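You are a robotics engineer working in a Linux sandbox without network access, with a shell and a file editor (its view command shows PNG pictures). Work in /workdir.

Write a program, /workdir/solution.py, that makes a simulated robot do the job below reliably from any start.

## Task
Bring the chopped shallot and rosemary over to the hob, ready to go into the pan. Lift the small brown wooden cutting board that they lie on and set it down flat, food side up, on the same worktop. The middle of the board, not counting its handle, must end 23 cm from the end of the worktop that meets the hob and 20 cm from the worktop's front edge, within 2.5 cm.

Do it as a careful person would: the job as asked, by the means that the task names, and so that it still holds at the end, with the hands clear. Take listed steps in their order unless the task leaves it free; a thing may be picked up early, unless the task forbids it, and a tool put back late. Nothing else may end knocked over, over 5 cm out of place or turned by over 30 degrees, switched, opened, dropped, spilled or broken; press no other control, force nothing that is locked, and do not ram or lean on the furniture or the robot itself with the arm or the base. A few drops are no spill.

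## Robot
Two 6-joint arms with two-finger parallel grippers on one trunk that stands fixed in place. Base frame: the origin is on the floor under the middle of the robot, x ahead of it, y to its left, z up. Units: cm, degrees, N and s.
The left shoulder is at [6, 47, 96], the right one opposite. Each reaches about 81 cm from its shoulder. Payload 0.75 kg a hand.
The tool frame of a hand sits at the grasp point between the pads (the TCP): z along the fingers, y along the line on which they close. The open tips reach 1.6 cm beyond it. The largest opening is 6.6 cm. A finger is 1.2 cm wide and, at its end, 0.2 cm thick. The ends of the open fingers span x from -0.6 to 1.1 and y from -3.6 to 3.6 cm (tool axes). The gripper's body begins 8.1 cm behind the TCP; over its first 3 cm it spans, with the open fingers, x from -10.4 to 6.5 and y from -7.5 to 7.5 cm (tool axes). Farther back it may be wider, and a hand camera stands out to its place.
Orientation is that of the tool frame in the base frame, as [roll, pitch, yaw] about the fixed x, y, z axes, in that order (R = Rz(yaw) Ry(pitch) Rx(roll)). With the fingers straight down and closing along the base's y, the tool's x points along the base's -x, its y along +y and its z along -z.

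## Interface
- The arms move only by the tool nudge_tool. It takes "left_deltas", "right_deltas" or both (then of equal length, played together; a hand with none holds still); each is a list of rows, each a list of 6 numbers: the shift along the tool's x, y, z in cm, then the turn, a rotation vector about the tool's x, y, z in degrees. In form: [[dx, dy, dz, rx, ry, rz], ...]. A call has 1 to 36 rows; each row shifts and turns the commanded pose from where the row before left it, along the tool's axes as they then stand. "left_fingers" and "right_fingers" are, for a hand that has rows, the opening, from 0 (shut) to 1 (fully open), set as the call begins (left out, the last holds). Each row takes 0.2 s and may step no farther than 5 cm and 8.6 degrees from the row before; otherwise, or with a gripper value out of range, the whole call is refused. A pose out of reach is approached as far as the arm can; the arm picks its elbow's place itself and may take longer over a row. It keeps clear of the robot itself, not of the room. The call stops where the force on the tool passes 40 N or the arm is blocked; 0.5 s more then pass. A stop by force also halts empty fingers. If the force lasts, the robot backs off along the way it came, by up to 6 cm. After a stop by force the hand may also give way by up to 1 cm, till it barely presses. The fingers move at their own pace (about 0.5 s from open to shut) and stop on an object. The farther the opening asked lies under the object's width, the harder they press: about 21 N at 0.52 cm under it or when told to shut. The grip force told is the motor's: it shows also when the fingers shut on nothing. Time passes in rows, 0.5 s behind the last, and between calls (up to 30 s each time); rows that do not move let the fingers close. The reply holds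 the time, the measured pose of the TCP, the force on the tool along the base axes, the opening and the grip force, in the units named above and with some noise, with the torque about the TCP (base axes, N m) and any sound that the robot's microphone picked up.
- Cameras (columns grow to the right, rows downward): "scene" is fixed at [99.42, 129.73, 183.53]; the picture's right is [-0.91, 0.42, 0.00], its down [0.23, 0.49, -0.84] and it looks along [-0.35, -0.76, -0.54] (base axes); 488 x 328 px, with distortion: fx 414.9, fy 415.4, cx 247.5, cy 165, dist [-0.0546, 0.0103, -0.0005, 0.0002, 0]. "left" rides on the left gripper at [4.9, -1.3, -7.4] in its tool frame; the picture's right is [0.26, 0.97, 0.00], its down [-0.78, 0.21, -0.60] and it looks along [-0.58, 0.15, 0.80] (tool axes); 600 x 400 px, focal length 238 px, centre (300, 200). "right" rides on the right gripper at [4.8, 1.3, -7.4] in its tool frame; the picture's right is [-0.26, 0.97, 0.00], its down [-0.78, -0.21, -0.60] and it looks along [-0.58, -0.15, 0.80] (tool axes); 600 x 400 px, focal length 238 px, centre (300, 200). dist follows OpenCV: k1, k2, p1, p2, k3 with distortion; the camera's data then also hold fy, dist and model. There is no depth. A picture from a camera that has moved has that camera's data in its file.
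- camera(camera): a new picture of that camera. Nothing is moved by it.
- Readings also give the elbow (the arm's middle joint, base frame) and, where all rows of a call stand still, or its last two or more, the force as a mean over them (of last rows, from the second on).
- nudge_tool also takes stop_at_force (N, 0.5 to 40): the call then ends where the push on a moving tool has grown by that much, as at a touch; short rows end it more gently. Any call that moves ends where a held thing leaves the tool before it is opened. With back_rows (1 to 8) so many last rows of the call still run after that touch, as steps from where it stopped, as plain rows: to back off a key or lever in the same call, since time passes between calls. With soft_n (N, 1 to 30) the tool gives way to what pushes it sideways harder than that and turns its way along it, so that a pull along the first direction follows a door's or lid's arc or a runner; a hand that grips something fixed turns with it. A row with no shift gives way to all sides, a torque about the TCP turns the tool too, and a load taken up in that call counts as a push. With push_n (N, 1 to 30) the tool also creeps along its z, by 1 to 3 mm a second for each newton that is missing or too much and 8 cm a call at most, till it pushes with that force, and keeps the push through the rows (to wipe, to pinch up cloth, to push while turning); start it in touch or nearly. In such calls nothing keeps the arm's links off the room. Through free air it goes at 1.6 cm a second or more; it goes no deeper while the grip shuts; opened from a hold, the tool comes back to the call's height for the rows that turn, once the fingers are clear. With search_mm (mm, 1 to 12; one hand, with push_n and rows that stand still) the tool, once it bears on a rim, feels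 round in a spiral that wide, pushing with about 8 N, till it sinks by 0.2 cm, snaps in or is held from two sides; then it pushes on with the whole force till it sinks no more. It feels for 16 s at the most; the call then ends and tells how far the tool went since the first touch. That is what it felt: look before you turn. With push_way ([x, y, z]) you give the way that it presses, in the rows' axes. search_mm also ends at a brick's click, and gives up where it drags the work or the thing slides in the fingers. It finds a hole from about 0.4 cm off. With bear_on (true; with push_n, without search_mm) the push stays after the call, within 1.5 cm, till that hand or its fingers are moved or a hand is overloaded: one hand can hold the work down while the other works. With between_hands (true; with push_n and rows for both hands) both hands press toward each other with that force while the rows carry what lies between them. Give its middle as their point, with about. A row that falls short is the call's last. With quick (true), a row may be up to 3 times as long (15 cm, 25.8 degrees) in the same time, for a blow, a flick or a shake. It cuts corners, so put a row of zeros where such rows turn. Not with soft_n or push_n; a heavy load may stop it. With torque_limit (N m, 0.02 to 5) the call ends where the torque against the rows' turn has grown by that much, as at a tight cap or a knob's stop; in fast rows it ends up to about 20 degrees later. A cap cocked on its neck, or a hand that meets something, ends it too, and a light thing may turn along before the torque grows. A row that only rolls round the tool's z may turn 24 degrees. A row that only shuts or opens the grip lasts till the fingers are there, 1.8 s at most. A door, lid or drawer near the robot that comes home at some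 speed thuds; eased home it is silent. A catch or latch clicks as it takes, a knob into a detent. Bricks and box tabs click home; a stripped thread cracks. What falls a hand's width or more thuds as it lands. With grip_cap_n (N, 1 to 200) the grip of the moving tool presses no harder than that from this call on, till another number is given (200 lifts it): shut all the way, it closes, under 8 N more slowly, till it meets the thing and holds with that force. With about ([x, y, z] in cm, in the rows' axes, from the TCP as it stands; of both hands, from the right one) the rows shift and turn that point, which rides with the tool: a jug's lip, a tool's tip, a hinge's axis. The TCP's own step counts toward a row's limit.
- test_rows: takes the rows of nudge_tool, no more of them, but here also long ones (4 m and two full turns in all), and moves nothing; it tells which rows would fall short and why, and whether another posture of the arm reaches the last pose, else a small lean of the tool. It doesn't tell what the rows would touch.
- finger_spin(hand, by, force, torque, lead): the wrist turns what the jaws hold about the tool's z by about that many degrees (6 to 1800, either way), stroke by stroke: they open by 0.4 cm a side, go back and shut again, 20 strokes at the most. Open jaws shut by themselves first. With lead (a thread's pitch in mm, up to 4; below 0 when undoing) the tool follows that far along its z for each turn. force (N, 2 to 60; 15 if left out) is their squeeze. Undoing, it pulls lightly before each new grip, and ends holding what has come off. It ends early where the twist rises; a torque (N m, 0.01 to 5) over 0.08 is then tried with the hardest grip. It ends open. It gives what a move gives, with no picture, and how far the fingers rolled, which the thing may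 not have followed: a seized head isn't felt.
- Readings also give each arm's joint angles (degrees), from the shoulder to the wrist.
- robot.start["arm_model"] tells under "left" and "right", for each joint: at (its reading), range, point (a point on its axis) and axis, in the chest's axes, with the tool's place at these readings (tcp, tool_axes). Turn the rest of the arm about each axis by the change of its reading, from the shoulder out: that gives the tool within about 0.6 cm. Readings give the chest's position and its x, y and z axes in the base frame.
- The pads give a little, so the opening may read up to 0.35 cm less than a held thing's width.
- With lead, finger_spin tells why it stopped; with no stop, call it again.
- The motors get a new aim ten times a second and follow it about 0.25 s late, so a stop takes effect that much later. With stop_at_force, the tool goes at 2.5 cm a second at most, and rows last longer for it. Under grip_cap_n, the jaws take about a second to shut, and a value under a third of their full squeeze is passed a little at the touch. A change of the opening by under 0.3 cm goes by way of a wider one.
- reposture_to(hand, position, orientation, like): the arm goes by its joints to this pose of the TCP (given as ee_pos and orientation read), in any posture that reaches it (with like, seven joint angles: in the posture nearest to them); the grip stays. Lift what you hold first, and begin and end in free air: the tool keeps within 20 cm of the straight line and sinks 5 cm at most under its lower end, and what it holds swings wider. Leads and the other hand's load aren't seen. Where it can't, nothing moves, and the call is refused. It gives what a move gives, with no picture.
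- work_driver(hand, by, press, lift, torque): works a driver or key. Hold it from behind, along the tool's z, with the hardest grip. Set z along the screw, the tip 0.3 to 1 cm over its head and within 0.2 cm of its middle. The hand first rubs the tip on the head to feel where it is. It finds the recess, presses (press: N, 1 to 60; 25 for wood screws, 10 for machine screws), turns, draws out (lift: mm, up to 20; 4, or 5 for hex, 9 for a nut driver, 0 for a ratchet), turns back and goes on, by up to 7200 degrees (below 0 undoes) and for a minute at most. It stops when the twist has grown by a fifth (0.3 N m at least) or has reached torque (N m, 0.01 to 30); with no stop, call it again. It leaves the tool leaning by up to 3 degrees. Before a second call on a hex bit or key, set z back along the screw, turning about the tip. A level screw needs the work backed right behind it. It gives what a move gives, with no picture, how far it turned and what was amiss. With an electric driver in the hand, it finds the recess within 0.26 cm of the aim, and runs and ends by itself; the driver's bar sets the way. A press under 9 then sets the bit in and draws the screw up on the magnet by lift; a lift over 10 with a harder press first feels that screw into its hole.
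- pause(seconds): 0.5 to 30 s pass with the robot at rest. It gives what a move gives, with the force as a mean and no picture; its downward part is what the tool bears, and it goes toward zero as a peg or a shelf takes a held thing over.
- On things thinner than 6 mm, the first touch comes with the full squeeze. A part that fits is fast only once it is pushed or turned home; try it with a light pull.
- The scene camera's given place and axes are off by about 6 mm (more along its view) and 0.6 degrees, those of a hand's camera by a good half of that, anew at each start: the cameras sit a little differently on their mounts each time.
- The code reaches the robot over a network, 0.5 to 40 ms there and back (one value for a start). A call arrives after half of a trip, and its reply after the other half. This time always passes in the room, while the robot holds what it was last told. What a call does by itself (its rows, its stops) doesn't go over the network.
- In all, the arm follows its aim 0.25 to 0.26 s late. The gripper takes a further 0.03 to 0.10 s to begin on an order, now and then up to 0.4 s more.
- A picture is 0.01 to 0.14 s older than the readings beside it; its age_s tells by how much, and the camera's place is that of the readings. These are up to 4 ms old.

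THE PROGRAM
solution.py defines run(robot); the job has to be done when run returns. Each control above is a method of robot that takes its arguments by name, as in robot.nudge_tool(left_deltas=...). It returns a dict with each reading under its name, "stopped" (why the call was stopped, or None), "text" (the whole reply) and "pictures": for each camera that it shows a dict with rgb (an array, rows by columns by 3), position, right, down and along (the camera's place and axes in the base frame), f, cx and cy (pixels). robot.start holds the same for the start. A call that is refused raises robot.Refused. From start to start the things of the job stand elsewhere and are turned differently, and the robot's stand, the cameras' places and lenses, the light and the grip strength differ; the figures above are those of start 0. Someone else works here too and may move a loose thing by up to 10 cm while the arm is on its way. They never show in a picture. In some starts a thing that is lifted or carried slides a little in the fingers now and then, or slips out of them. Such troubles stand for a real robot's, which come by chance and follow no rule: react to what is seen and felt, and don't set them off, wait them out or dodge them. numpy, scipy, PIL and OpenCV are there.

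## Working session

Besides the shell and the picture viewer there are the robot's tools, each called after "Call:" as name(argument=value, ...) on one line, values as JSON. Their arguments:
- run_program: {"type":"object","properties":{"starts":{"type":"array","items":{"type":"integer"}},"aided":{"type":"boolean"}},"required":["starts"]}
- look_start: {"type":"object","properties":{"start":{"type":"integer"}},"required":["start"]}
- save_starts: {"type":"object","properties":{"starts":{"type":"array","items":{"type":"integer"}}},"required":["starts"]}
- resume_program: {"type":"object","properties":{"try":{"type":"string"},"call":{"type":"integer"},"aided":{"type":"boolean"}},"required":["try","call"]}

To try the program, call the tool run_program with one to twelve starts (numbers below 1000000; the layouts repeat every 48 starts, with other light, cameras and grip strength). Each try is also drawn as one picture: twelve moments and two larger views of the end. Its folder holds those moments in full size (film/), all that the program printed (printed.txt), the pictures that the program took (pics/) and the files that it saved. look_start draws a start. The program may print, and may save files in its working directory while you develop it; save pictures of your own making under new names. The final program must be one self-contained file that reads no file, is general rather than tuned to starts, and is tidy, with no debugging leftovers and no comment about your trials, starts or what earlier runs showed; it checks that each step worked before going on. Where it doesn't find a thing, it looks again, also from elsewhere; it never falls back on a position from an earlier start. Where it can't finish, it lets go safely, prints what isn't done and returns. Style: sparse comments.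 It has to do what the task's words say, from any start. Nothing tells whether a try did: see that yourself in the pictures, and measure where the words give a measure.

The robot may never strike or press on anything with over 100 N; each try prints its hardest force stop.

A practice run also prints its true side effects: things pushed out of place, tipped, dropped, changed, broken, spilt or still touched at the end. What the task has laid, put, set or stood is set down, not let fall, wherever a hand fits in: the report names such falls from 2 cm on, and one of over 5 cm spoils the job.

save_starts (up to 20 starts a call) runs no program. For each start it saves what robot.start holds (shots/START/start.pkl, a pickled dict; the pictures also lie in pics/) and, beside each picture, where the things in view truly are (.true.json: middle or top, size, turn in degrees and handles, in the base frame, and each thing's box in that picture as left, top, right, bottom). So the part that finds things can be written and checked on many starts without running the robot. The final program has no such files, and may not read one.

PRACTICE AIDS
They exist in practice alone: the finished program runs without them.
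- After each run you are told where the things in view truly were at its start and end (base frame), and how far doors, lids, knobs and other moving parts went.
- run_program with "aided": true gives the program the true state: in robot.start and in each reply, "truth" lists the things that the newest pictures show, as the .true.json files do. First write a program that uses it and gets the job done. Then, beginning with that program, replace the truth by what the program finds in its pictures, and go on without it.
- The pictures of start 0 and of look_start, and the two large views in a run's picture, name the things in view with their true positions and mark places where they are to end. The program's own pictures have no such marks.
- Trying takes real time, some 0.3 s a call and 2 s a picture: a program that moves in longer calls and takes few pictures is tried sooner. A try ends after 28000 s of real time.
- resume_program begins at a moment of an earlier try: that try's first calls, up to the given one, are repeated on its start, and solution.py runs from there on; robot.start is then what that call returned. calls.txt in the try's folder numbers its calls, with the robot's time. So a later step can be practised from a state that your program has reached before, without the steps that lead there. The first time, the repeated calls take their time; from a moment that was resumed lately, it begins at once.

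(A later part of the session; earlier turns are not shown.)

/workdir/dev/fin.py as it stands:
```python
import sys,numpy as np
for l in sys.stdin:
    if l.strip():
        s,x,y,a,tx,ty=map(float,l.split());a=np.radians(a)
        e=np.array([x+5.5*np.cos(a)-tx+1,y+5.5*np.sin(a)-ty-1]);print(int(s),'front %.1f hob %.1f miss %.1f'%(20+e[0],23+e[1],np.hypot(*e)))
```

Call:
run_program(starts=[1028,1030,1031,1034,1036,1037,1038,1040,1043,1044,1046,1047])

```text
start 1028: the program ran to its end; ended at 154 s after 109 calls; force stops 0; side effects: none; picture: runs/036_start1028/film.png
truly, at the start (base frame, cm): small cutting board middle [49.2, 12.5, 92.2], turned 0.0 degrees; stove-side worktop top [56.0, -18.0, 91.4], turned -90.0 degrees; cutlery drawer middle [57.3, -14.2, 77.5], slid to 0.0 (shut 0.0, open 42.0); roast potato piece middle [44.7, -49.3, 93.6], turned -90.0 degrees; roast potato piece middle [42.2, -50.9, 93.6], turned -33.0 degrees
truly, at the end (base frame, cm): small cutting board middle [49.9, -13.7, 92.2], turned -28.0 degrees; stove-side worktop top [56.0, -18.0, 91.4], turned -90.0 degrees; roast potato piece middle [40.5, -50.5, 93.4], turned -84.0 degrees; roast potato piece middle [44.7, -49.3, 93.6], turned -90.0 degrees; roast potato piece middle [42.2, -50.9, 93.6], turned -33.0 degrees; roast potato piece middle [39.4, -53.1, 93.5], turned -90.0 degrees; roast potato piece middle [46.2, -50.5, 94.2], turned -81.0 degrees; roast potato piece middle [43.6, -51.4, 93.2], turned -89.0 degrees; roast potato piece middle [47.4, -49.7, 93.3], turned -91.0 degrees; roast potato piece middle [41.7, -52.6, 93.4], turned -89.0 degrees; roast potato piece middle [45.8, -51.4, 93.2], turned -90.0 degrees; roast potato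 piece middle [43.5, -54.0, 93.6], turned -90.0 degrees; roast potato piece middle [41.0, -55.2, 93.2], turned -90.0 degrees; roast potato piece middle [47.3, -52.8, 93.4], turned -90.0 degrees; roast potato piece middle [50.3, -51.0, 93.5], turned -89.0 degrees; roast potato piece middle [46.4, -55.0, 95.2], turned -87.0 degrees
truly, parts that move: cutlery drawer slides from 0 (shut) to 420 (open) mm: 0 at the start, 0 to 0 on the way, 0 at the end
Looking again: the board sags in the fingers.
The board lies by the hob, 0.6 cm from the asked place.

start 1030: the program ran to its end; ended at 68 s after 50 calls; force stops 0; side effects: none; picture: runs/036_start1030/film.png
truly, at the start (base frame, cm): small cutting board middle [47.1, 19.8, 92.2], turned 0.0 degrees; stove-side worktop top [66.0, -18.0, 91.4], turned -90.0 degrees
truly, at the end (base frame, cm): small cutting board middle [60.3, -12.8, 92.2], turned -33.0 degrees; stove-side worktop top [66.0, -18.0, 91.4], turned -90.0 degrees; roast potato piece middle [50.5, -50.5, 93.4], turned -84.0 degrees; roast potato piece middle [52.2, -50.9, 93.6], turned -33.0 degrees; roast potato piece middle [49.4, -53.1, 93.5], turned -90.0 degrees; roast potato piece middle [54.7, -49.3, 93.6], turned -90.0 degrees; roast potato piece middle [51.7, -52.6, 93.4], turned -89.0 degrees; roast potato piece middle [53.6, -51.4, 93.2], turned -89.0 degrees; roast potato piece middle [56.2, -50.5, 94.2], turned -81.0 degrees; roast potato piece middle [57.4, -49.7, 93.3], turned -91.0 degrees; roast potato piece middle [51.0, -55.2, 93.2], turned -90.0 degrees; roast potato piece middle [55.8, -51.4, 93.2], turned -90.0 degrees; roast potato piece middle [53.5, -54.0, 93.6], turned -90.0 degrees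; roast potato piece middle [53.1, -55.6, 93.5], turned -64.0 degrees; roast potato piece middle [57.3, -52.8, 93.4], turned -90.0 degrees; roast potato piece middle [56.4, -55.0, 95.2], turned -87.0 degrees
truly, parts that move: baking top drawer slides from 0 (shut) to 420 (open) mm: 0 at the start, 0 to 0 on the way, 0 at the end; cutlery drawer slides from 0 (shut) to 420 (open) mm: 0 at the start, 0 to 0 on the way, 0 at the end
The board lies by the hob, 1.3 cm from the asked place.

start 1031: the program ran to its end; ended at 67 s after 52 calls; force stops 0; side effects: none; picture: runs/036_start1031/film.png
truly, at the start (base frame, cm): small cutting board middle [29.7, 16.5, 92.2], turned 0.0 degrees; stove-side worktop top [51.0, -23.0, 91.4], turned -90.0 degrees; cutlery drawer middle [52.3, -19.1, 77.5], slid to 0.0 (shut 0.0, open 42.0); roast potato piece middle [39.7, -54.3, 93.6], turned -90.0 degrees; roast potato piece middle [35.5, -55.5, 93.4], turned -84.0 degrees; roast potato piece middle [42.4, -54.7, 93.3], turned -91.0 degrees; roast potato piece middle [37.2, -55.9, 93.6], turned -33.0 degrees; roast potato piece middle [41.2, -55.4, 94.2], turned -81.0 degrees; roast potato piece middle [38.6, -56.4, 93.2], turned -89.0 degrees; roast potato piece middle [36.7, -57.6, 93.4], turned -89.0 degrees; roast potato piece middle [45.3, -56.0, 93.5], turned -89.0 degrees; roast potato piece middle [47.2, -55.9, 93.9], turned -140.0 degrees
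truly, at the end (base frame, cm): small cutting board middle [44.6, -20.3, 92.2], turned -32.0 degrees; stove-side worktop top [51.0, -23.0, 91.4], turned -90.0 degrees; roast potato piece middle [35.5, -55.5, 93.4], turned -84.0 degrees; roast potato piece middle [39.7, -54.3, 93.6], turned -90.0 degrees; roast potato piece middle [37.2, -55.9, 93.6], turned -33.0 degrees; roast potato piece middle [41.2, -55.4, 94.2], turned -81.0 degrees; roast potato piece middle [42.4, -54.7, 93.3], turned -91.0 degrees; roast potato piece middle [38.6, -56.4, 93.2], turned -89.0 degrees; roast potato piece middle [34.4, -58.1, 93.5], turned -90.0 degrees; roast potato piece middle [36.7, -57.6, 93.4], turned -89.0 degrees; nylon spatula middle [64.2, 48.2, 91.9], turned -76.0 degrees; roast potato piece middle [40.8, -56.4, 93.2], turned -90.0 degrees; roast potato piece middle [38.5, -59.0, 93.6], turned -90.0 degrees; roast potato piece middle [45.3, -56.0, 93.5], turned -89.0 degrees; roast potato piece middle [47.8, -54.6, 93.2], turned -90.0 degrees; roast potato piece middle [42.4, -57.8, 93.4], turned -90.0 degrees
truly, parts that move: cutlery drawer slides from 0 (shut) to 420 (open) mm: 0 at the start, 0 to 0 on the way, 0 at the end
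The board lies by the hob, 1.3 cm from the asked place.

start 1034: the program ran to its end; ended at 63 s after 46 calls; force stops 0; side effects: none; picture: runs/036_start1034/film.png
truly, at the start (base frame, cm): small cutting board middle [41.8, 17.3, 92.2], turned 0.0 degrees; stove-side worktop top [61.0, -13.0, 91.4], turned -90.0 degrees; roast potato piece middle [49.7, -44.3, 93.6], turned -90.0 degrees; roast potato piece middle [47.2, -45.9, 93.6], turned -33.0 degrees
truly, at the end (base frame, cm): small cutting board middle [53.6, -9.9, 92.2], turned -28.0 degrees; stove-side worktop top [61.0, -13.0, 91.4], turned -90.0 degrees; roast potato piece middle [45.5, -45.5, 93.4], turned -84.0 degrees; roast potato piece middle [47.2, -45.9, 93.6], turned -33.0 degrees; roast potato piece middle [44.4, -48.1, 93.5], turned -90.0 degrees; roast potato piece middle [49.7, -44.3, 93.6], turned -90.0 degrees; roast potato piece middle [46.7, -47.6, 93.4], turned -89.0 degrees; roast potato piece middle [48.6, -46.4, 93.2], turned -89.0 degrees; roast potato piece middle [51.2, -45.4, 94.2], turned -81.0 degrees; roast potato piece middle [52.4, -44.7, 93.3], turned -91.0 degrees; roast potato piece middle [46.0, -50.2, 93.2], turned -90.0 degrees; roast potato piece middle [50.8, -46.4, 93.2], turned -90.0 degrees; roast potato piece middle [48.5, -49.0, 93.6], turned -90.0 degrees; roast potato piece middle [48.1, -50.6, 93.5], turned -64.0 degrees; roast potato piece middle [51.4, -50.0, 95.2], turned -87.0 degrees; roast potato piece middle [52.4, -47.8, 93.4], turned -90.0 degrees
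truly, parts that move: cutlery drawer slides from 0 (shut) to 420 (open) mm: 0 at the start, 0 to 0 on the way, 0 at the end
The board lies by the hob, 1.3 cm from the asked place.

start 1036: the program ran to its end; ended at 67 s after 51 calls; force stops 0; side effects: none; picture: runs/036_start1036/film.png
truly, at the start (base frame, cm): small cutting board middle [52.2, 14.2, 92.2], turned 0.0 degrees; stove-side worktop top [61.0, -23.0, 91.4], turned -90.0 degrees
truly, at the end (base frame, cm): small cutting board middle [56.6, -19.4, 92.2], turned -35.0 degrees; stove-side worktop top [61.0, -23.0, 91.4], turned -90.0 degrees; roast potato piece middle [45.5, -55.5, 93.4], turned -84.0 degrees; roast potato piece middle [47.2, -55.9, 93.6], turned -33.0 degrees; roast potato piece middle [49.7, -54.3, 93.6], turned -90.0 degrees; roast potato piece middle [44.4, -58.1, 93.5], turned -90.0 degrees; roast potato piece middle [51.2, -55.4, 94.2], turned -81.0 degrees; roast potato piece middle [48.6, -56.4, 93.2], turned -89.0 degrees; roast potato piece middle [46.7, -57.6, 93.4], turned -89.0 degrees; roast potato piece middle [52.4, -54.7, 93.3], turned -91.0 degrees; roast potato piece middle [50.8, -56.4, 93.2], turned -90.0 degrees; roast potato piece middle [48.5, -59.0, 93.6], turned -90.0 degrees; roast potato piece middle [46.0, -60.2, 93.2], turned -90.0 degrees; roast potato piece middle [52.4, -57.8, 93.4], turned -90.0 degrees; roast potato piece middle [48.1, -60.6, 93.5], turned -64.0 degrees; roast potato piece middle [55.3, -56.0, 93.5], turned -89.0 degrees
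truly, parts that move: cutlery drawer slides from 0 (shut) to 420 (open) mm: 0 at the start, 0 to 0 on the way, 0 at the end; baking top drawer slides from 0 (shut) to 420 (open) mm: 0 at the start, 0 to 0 on the way, 0 at the end
The board lies by the hob, 1.5 cm from the asked place.

start 1037: the program ran to its end; ended at 65 s after 46 calls; force stops 0; side effects: none; picture: runs/036_start1037/film.png
truly, at the start (base frame, cm): small cutting board middle [54.7, 20.4, 92.2], turned 0.0 degrees; stove-side worktop top [56.0, -8.0, 91.4], turned -90.0 degrees; roast potato piece middle [40.5, -40.5, 93.4], turned -84.0 degrees; roast potato piece middle [44.7, -39.3, 93.6], turned -90.0 degrees; roast potato piece middle [42.2, -40.9, 93.6], turned -33.0 degrees; roast potato piece middle [39.4, -43.1, 93.5], turned -90.0 degrees; roast potato piece middle [46.2, -40.5, 94.2], turned -81.0 degrees; roast potato piece middle [47.4, -39.7, 93.3], turned -91.0 degrees; roast potato piece middle [43.6, -41.4, 93.2], turned -89.0 degrees; roast potato piece middle [41.7, -42.6, 93.4], turned -89.0 degrees; cutlery drawer middle [57.3, -4.2, 77.5], slid to 0.0 (shut 0.0, open 42.0); roast potato piece middle [43.5, -44.0, 93.6], turned -90.0 degrees; roast potato piece middle [41.0, -45.2, 93.2], turned -90.0 degrees; roast potato piece middle [50.3, -41.0, 93.5], turned -89.0 degrees; roast potato piece middle [47.3, -42.8, 93.4], turned -90.0 degrees; roast potato piece middle [52.8, -39.6, 93.2], turned -90.0 degrees
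truly, at the end (base frame, cm): small cutting board middle [48.1, -6.4, 92.2], turned -14.0 degrees; stove-side worktop top [56.0, -8.0, 91.4], turned -90.0 degrees; roast potato piece middle [40.5, -40.5, 93.4], turned -84.0 degrees; roast potato piece middle [42.2, -40.9, 93.6], turned -33.0 degrees; roast potato piece middle [39.4, -43.1, 93.5], turned -90.0 degrees; roast potato piece middle [44.7, -39.3, 93.6], turned -90.0 degrees; roast potato piece middle [41.7, -42.6, 93.4], turned -89.0 degrees; roast potato piece middle [43.6, -41.4, 93.2], turned -89.0 degrees; roast potato piece middle [46.2, -40.5, 94.2], turned -81.0 degrees; roast potato piece middle [47.4, -39.7, 93.3], turned -91.0 degrees; roast potato piece middle [45.8, -41.4, 93.2], turned -90.0 degrees; roast potato piece middle [41.0, -45.2, 93.2], turned -90.0 degrees; roast potato piece middle [43.5, -44.0, 93.6], turned -90.0 degrees; roast potato piece middle [43.1, -45.6, 93.5], turned -64.0 degrees; roast potato piece middle [46.4, -45.0, 95.2], turned -87.0 degrees; roast potato piece middle [47.3, -42.8, 93.4], turned -90.0 degrees
truly, parts that move: cutlery drawer slides from 0 (shut) to 420 (open) mm: 0 at the start, 0 to 0 on the way, 0 at the end
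The board lies by the hob, 1.5 cm from the asked place.

start 1038: the program ran to its end; ended at 67 s after 50 calls; force stops 0; side effects: none; picture: runs/036_start1038/film.png
truly, at the start (base frame, cm): small cutting board middle [56.3, 15.4, 92.2], turned 0.0 degrees; stove-side worktop top [56.0, -18.0, 91.4], turned -90.0 degrees; cutlery drawer middle [57.3, -14.2, 77.5], slid to 0.0 (shut 0.0, open 42.0); roast potato piece middle [44.7, -49.3, 93.6], turned -90.0 degrees; roast potato piece middle [42.2, -50.9, 93.6], turned -33.0 degrees
truly, at the end (base frame, cm): small cutting board middle [51.0, -13.3, 92.2], turned -26.0 degrees; stove-side worktop top [56.0, -18.0, 91.4], turned -90.0 degrees; roast potato piece middle [40.5, -50.5, 93.4], turned -84.0 degrees; roast potato piece middle [44.7, -49.3, 93.6], turned -90.0 degrees; roast potato piece middle [42.2, -50.9, 93.6], turned -33.0 degrees; roast potato piece middle [39.4, -53.1, 93.5], turned -90.0 degrees; roast potato piece middle [46.2, -50.5, 94.2], turned -81.0 degrees; roast potato piece middle [43.6, -51.4, 93.2], turned -89.0 degrees; roast potato piece middle [47.4, -49.7, 93.3], turned -91.0 degrees; roast potato piece middle [41.7, -52.6, 93.4], turned -89.0 degrees; roast potato piece middle [45.8, -51.4, 93.2], turned -90.0 degrees; roast potato piece middle [43.5, -54.0, 93.6], turned -90.0 degrees; roast potato piece middle [41.0, -55.2, 93.2], turned -90.0 degrees; roast potato piece middle [47.3, -52.8, 93.4], turned -90.0 degrees; roast potato piece middle [50.3, -51.0, 93.5], turned -89.0 degrees; roast potato piece middle [43.1, -55.6, 93.5], turned -64.0 degrees
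truly, parts that move: cutlery drawer slides from 0 (shut) to 420 (open) mm: 0 at the start, 0 to 0 on the way, 0 at the end
The board lies by the hob, 1.6 cm from the asked place.

start 1040: the program ran to its end; ended at 107 s after 72 calls; force stops 0; side effects: none; picture: runs/036_start1040/film.png
truly, at the start (base frame, cm): small cutting board middle [42.7, 10.7, 92.2], turned 0.0 degrees; stove-side worktop top [51.0, -13.0, 91.4], turned -90.0 degrees; roast potato piece middle [35.5, -45.5, 93.4], turned -84.0 degrees; roast potato piece middle [39.7, -44.3, 93.6], turned -90.0 degrees; roast potato piece middle [37.2, -45.9, 93.6], turned -33.0 degrees; roast potato piece middle [42.4, -44.7, 93.3], turned -91.0 degrees; roast potato piece middle [41.2, -45.5, 94.2], turned -81.0 degrees; roast potato piece middle [38.6, -46.4, 93.2], turned -89.0 degrees; roast potato piece middle [34.4, -48.1, 93.5], turned -90.0 degrees; roast potato piece middle [36.7, -47.6, 93.4], turned -89.0 degrees; cutlery drawer middle [52.3, -9.2, 77.5], slid to 0.0 (shut 0.0, open 42.0); roast potato piece middle [38.5, -49.0, 93.6], turned -90.0 degrees; roast potato piece middle [47.8, -44.6, 93.2], turned -90.0 degrees; roast potato piece middle [42.3, -47.8, 93.4], turned -90.0 degrees; roast potato piece middle [36.0, -50.2, 93.2], turned -90.0 degrees; roast potato piece middle [47.2, -45.9, 93.9], turned -140.0 degrees
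truly, at the end (base frame, cm): small cutting board middle [44.8, -10.4, 92.2], turned -22.0 degrees; stove-side worktop top [51.0, -13.0, 91.4], turned -90.0 degrees; roast potato piece middle [35.5, -45.5, 93.4], turned -84.0 degrees; roast potato piece middle [37.2, -45.9, 93.6], turned -33.0 degrees; roast potato piece middle [39.7, -44.3, 93.6], turned -90.0 degrees; roast potato piece middle [34.4, -48.1, 93.5], turned -90.0 degrees; roast potato piece middle [41.2, -45.5, 94.2], turned -81.0 degrees; roast potato piece middle [38.6, -46.4, 93.2], turned -89.0 degrees; roast potato piece middle [36.7, -47.6, 93.4], turned -89.0 degrees; roast potato piece middle [42.4, -44.7, 93.3], turned -91.0 degrees; roast potato piece middle [40.8, -46.4, 93.2], turned -90.0 degrees; roast potato piece middle [38.5, -49.0, 93.6], turned -90.0 degrees; roast potato piece middle [36.0, -50.2, 93.2], turned -90.0 degrees; roast potato piece middle [42.3, -47.8, 93.4], turned -90.0 degrees; roast potato piece middle [38.1, -50.6, 93.5], turned -64.0 degrees; roast potato piece middle [41.4, -50.0, 95.2], turned -87.0 degrees
truly, parts that move: cutlery drawer slides from 0 (shut) to 420 (open) mm: 0 at the start, 0 to 0 on the way, 0 at the end
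Looking again: the board slipped out of the fingers.
The board lies by the hob, 0.7 cm from the asked place.

start 1043: the program ran to its end; ended at 169 s after 111 calls; force stops 0; side effects: none; picture: runs/036_start1043/film.png
truly, at the start (base frame, cm): small cutting board middle [42.6, 8.3, 92.2], turned 0.0 degrees; stove-side worktop top [51.0, -23.0, 91.4], turned -90.0 degrees; trivet middle [66.0, 82.0, 92.3], turned -90.0 degrees; cutlery drawer middle [52.3, -19.1, 77.5], slid to 0.0 (shut 0.0, open 42.0); nylon spatula middle [64.2, 48.2, 91.9], turned -76.0 degrees; roast potato piece middle [39.7, -54.3, 93.6], turned -90.0 degrees; roast potato piece middle [35.5, -55.5, 93.4], turned -84.0 degrees; roast potato piece middle [42.4, -54.7, 93.3], turned -91.0 degrees; roast potato piece middle [37.2, -55.9, 93.6], turned -33.0 degrees; roast potato piece middle [41.2, -55.4, 94.2], turned -81.0 degrees; roast potato piece middle [38.6, -56.4, 93.2], turned -89.0 degrees; roast potato piece middle [45.3, -56.0, 93.5], turned -89.0 degrees; roast potato piece middle [47.2, -55.9, 93.9], turned -140.0 degrees; roast potato piece middle [42.4, -57.8, 93.4], turned -90.0 degrees
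truly, at the end (base frame, cm): small cutting board middle [45.4, -18.3, 92.2], turned -36.0 degrees; stove-side worktop top [51.0, -23.0, 91.4], turned -90.0 degrees; roast potato piece middle [35.5, -55.5, 93.4], turned -84.0 degrees; roast potato piece middle [39.7, -54.3, 93.6], turned -90.0 degrees; roast potato piece middle [37.2, -55.9, 93.6], turned -33.0 degrees; roast potato piece middle [41.2, -55.4, 94.2], turned -81.0 degrees; roast potato piece middle [42.4, -54.7, 93.3], turned -91.0 degrees; roast potato piece middle [38.6, -56.4, 93.2], turned -89.0 degrees; roast potato piece middle [34.4, -58.1, 93.5], turned -90.0 degrees; roast potato piece middle [36.7, -57.6, 93.4], turned -89.0 degrees; roast potato piece middle [40.8, -56.4, 93.2], turned -90.0 degrees; nylon spatula middle [64.2, 48.2, 91.9], turned -76.0 degrees; roast potato piece middle [38.5, -59.0, 93.6], turned -90.0 degrees; roast potato piece middle [45.3, -56.0, 93.5], turned -89.0 degrees; roast potato piece middle [47.8, -54.6, 93.2], turned -90.0 degrees; roast potato piece middle [42.4, -57.8, 93.4], turned -90.0 degrees
truly, parts that move: cutlery drawer slides from 0 (shut) to 420 (open) mm: 0 at the start, 0 to 0 on the way, 0 at the end
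Looking again: the left arm was stopped (stopped in row 7 (left hand): the held thing left the tool; the commanded pose is now the measured one).
Looking again: the left arm was stopped (stopped in row 13 (left hand): the held thing left the tool; the commanded pose is now the measured one).
Looking again: the left arm was stopped (stopped in row 6 (left hand): the held thing left the tool; the commanded pose is now the measured one).
The board lies by the hob, 0.1 cm from the asked place.

start 1044: the program ran to its end; ended at 69 s after 51 calls; force stops 0; side effects: none; picture: runs/036_start1044/film.png
truly, at the start (base frame, cm): small cutting board middle [56.2, 16.1, 92.2], turned 0.0 degrees; stove-side worktop top [61.0, -13.0, 91.4], turned -90.0 degrees; roast potato piece middle [45.5, -45.5, 93.4], turned -84.0 degrees; roast potato piece middle [49.7, -44.3, 93.6], turned -90.0 degrees
truly, at the end (base frame, cm): small cutting board middle [55.3, -8.9, 92.2], turned -26.0 degrees; stove-side worktop top [61.0, -13.0, 91.4], turned -90.0 degrees; roast potato piece middle [45.5, -45.5, 93.4], turned -84.0 degrees; roast potato piece middle [47.2, -45.9, 93.6], turned -33.0 degrees; roast potato piece middle [44.4, -48.1, 93.5], turned -90.0 degrees; roast potato piece middle [49.7, -44.3, 93.6], turned -90.0 degrees; roast potato piece middle [46.7, -47.6, 93.4], turned -89.0 degrees; roast potato piece middle [48.6, -46.4, 93.2], turned -89.0 degrees; roast potato piece middle [51.2, -45.5, 94.2], turned -81.0 degrees; roast potato piece middle [52.4, -44.7, 93.3], turned -91.0 degrees; roast potato piece middle [46.0, -50.2, 93.2], turned -90.0 degrees; roast potato piece middle [50.8, -46.4, 93.2], turned -90.0 degrees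; roast potato piece middle [48.5, -49.0, 93.6], turned -90.0 degrees; roast potato piece middle [48.1, -50.6, 93.5], turned -64.0 degrees; roast potato piece middle [51.4, -50.0, 95.2], turned -87.0 degrees; roast potato piece middle [52.3, -47.8, 93.4], turned -90.0 degrees
truly, parts that move: cutlery drawer slides from 0 (shut) to 420 (open) mm: 0 at the start, 0 to 0 on the way, 0 at the end
The board lies by the hob, 0.7 cm from the asked place.

start 1046: the program ran to its end; ended at 103 s after 70 calls; force stops 0; side effects: none; picture: runs/036_start1046/film.png
truly, at the start (base frame, cm): small cutting board middle [45.4, 9.2, 92.2], turned 0.0 degrees; stove-side worktop top [51.0, -13.0, 91.4], turned -90.0 degrees; roast potato piece middle [35.5, -45.5, 93.4], turned -84.0 degrees; roast potato piece middle [39.7, -44.3, 93.6], turned -90.0 degrees; roast potato piece middle [37.2, -45.9, 93.6], turned -33.0 degrees; cutlery drawer middle [52.3, -9.1, 77.5], slid to 0.0 (shut 0.0, open 42.0); roast potato piece middle [42.4, -44.7, 93.3], turned -91.0 degrees; roast potato piece middle [41.2, -45.4, 94.2], turned -81.0 degrees; roast potato piece middle [38.6, -46.4, 93.2], turned -89.0 degrees; roast potato piece middle [34.4, -48.1, 93.5], turned -90.0 degrees; roast potato piece middle [36.7, -47.6, 93.4], turned -89.0 degrees
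truly, at the end (base frame, cm): small cutting board middle [44.7, -9.2, 92.2], turned -21.0 degrees; stove-side worktop top [51.0, -13.0, 91.4], turned -90.0 degrees; roast potato piece middle [35.5, -45.5, 93.4], turned -84.0 degrees; roast potato piece middle [37.2, -45.9, 93.6], turned -33.0 degrees; roast potato piece middle [39.7, -44.3, 93.6], turned -90.0 degrees; roast potato piece middle [34.4, -48.1, 93.5], turned -90.0 degrees; roast potato piece middle [41.2, -45.4, 94.2], turned -81.0 degrees; roast potato piece middle [38.6, -46.4, 93.2], turned -89.0 degrees; roast potato piece middle [36.7, -47.6, 93.4], turned -89.0 degrees; roast potato piece middle [42.4, -44.7, 93.3], turned -91.0 degrees; roast potato piece middle [40.8, -46.4, 93.2], turned -90.0 degrees; roast potato piece middle [38.5, -49.0, 93.6], turned -90.0 degrees; roast potato piece middle [36.0, -50.2, 93.2], turned -90.0 degrees; roast potato piece middle [42.4, -47.8, 93.4], turned -90.0 degrees; roast potato piece middle [38.1, -50.6, 93.5], turned -64.0 degrees; roast potato piece middle [45.3, -46.0, 93.5], turned -89.0 degrees
truly, parts that move: cutlery drawer slides from 0 (shut) to 420 (open) mm: 0 at the start, 0 to 0 on the way, 0 at the end
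Looking again: the left arm was stopped (stopped in row 6 (left hand): the held thing left the tool; the commanded pose is now the measured one).
The board lies by the hob, 0.8 cm from the asked place.

start 1047: the program ran to its end; ended at 63 s after 49 calls; force stops 0; side effects: none; picture: runs/036_start1047/film.png
truly, at the start (base frame, cm): small cutting board middle [32.0, 9.8, 92.2], turned 0.0 degrees; stove-side worktop top [51.0, -13.0, 91.4], turned -90.0 degrees; roast potato piece middle [35.5, -45.5, 93.4], turned -84.0 degrees; roast potato piece middle [39.7, -44.3, 93.6], turned -90.0 degrees; roast potato piece middle [37.2, -45.9, 93.6], turned -33.0 degrees; roast potato piece middle [42.4, -44.7, 93.3], turned -91.0 degrees; roast potato piece middle [41.2, -45.4, 94.2], turned -81.0 degrees; roast potato piece middle [38.6, -46.4, 93.2], turned -89.0 degrees; roast potato piece middle [34.4, -48.1, 93.5], turned -90.0 degrees; roast potato piece middle [36.7, -47.6, 93.4], turned -89.0 degrees; roast potato piece middle [47.8, -44.6, 93.2], turned -90.0 degrees; roast potato piece middle [45.3, -46.0, 93.5], turned -89.0 degrees; roast potato piece middle [38.5, -49.0, 93.6], turned -90.0 degrees; roast potato piece middle [42.4, -47.8, 93.4], turned -90.0 degrees; roast potato piece middle [47.2, -45.9, 93.9], turned -140.0 degrees; roast potato piece middle [36.0, -50.2, 93.2], turned -90.0 degrees
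truly, at the end (base frame, cm): small cutting board middle [45.2, -9.1, 92.2], turned -20.0 degrees; stove-side worktop top [51.0, -13.0, 91.4], turned -90.0 degrees; roast potato piece middle [35.5, -45.5, 93.4], turned -84.0 degrees; roast potato piece middle [37.2, -45.9, 93.6], turned -33.0 degrees; roast potato piece middle [39.7, -44.3, 93.6], turned -90.0 degrees; roast potato piece middle [34.4, -48.1, 93.5], turned -90.0 degrees; roast potato piece middle [41.2, -45.4, 94.2], turned -81.0 degrees; roast potato piece middle [38.6, -46.4, 93.2], turned -89.0 degrees; roast potato piece middle [36.7, -47.6, 93.4], turned -89.0 degrees; roast potato piece middle [42.4, -44.7, 93.3], turned -91.0 degrees; roast potato piece middle [40.8, -46.4, 93.2], turned -90.0 degrees; roast potato piece middle [38.5, -49.0, 93.6], turned -90.0 degrees; roast potato piece middle [36.0, -50.2, 93.2], turned -90.0 degrees; roast potato piece middle [42.4, -47.8, 93.4], turned -90.0 degrees; roast potato piece middle [38.1, -50.6, 93.5], turned -64.0 degrees; roast potato piece middle [41.4, -50.0, 95.2], turned -87.0 degrees
truly, parts that move: cutlery drawer slides from 0 (shut) to 420 (open) mm: 0 at the start, 0 to 0 on the way, 0 at the end
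The board lies by the hob, 1.1 cm from the asked place.
```

```bash
cd /workdir; python dev/fin.py <<'E'
1028 49.9 -13.7 -28 56 -18
1030 60.3 -12.8 -33 66 -18
1031 44.6 -20.3 -32 51 -23
1034 53.6 -9.9 -28 61 -13
1036 56.6 -19.4 -35 61 -23
1037 48.1 -6.4 -14 56 -8
1038 51.0 -13.3 -26 56 -18
1040 44.8 -10.4 -22 51 -13
1043 45.4 -18.3 -36 51 -23
1044 55.3 -8.9 -26 61 -13
1046 44.7 -9.2 -21 51 -13
1047 45.2 -9.1 -20 51 -13
E
cat > dev/ends.py <<'E'
import glob,sys
from PIL import Image,ImageDraw
ds=sorted(glob.glob(f'/workdir/runs/{sys.argv[1]}_*'));o=Image.new('RGB',(1600,750))
for k,d in enumerate(ds):
    im=Image.open(d+'/film.png').crop((0,600,640,1000)).resize((400,250));ImageDraw.Draw(im).text((20,2),d.split('start')[1],fill='white');o.paste(im,(k%4*400,k//4*250))
o.save(f'/tmp/ends{sys.argv[1]}.png')
E
python dev/ends.py 036
```

```text
1028 front 19.8 hob 23.7 miss 0.8
1030 front 19.9 hob 24.2 miss 1.2
1031 front 19.3 hob 21.8 miss 1.4
1034 front 18.5 hob 22.5 miss 1.6
1036 front 21.1 hob 22.4 miss 1.2
1037 front 18.4 hob 22.3 miss 1.7
1038 front 20.9 hob 24.3 miss 1.6
1040 front 19.9 hob 22.5 miss 0.5
1043 front 19.8 hob 23.5 miss 0.5
1044 front 20.2 hob 23.7 miss 0.7
1046 front 19.8 hob 23.8 miss 0.8
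1047 front 20.4 hob 24.0 miss 1.1
```

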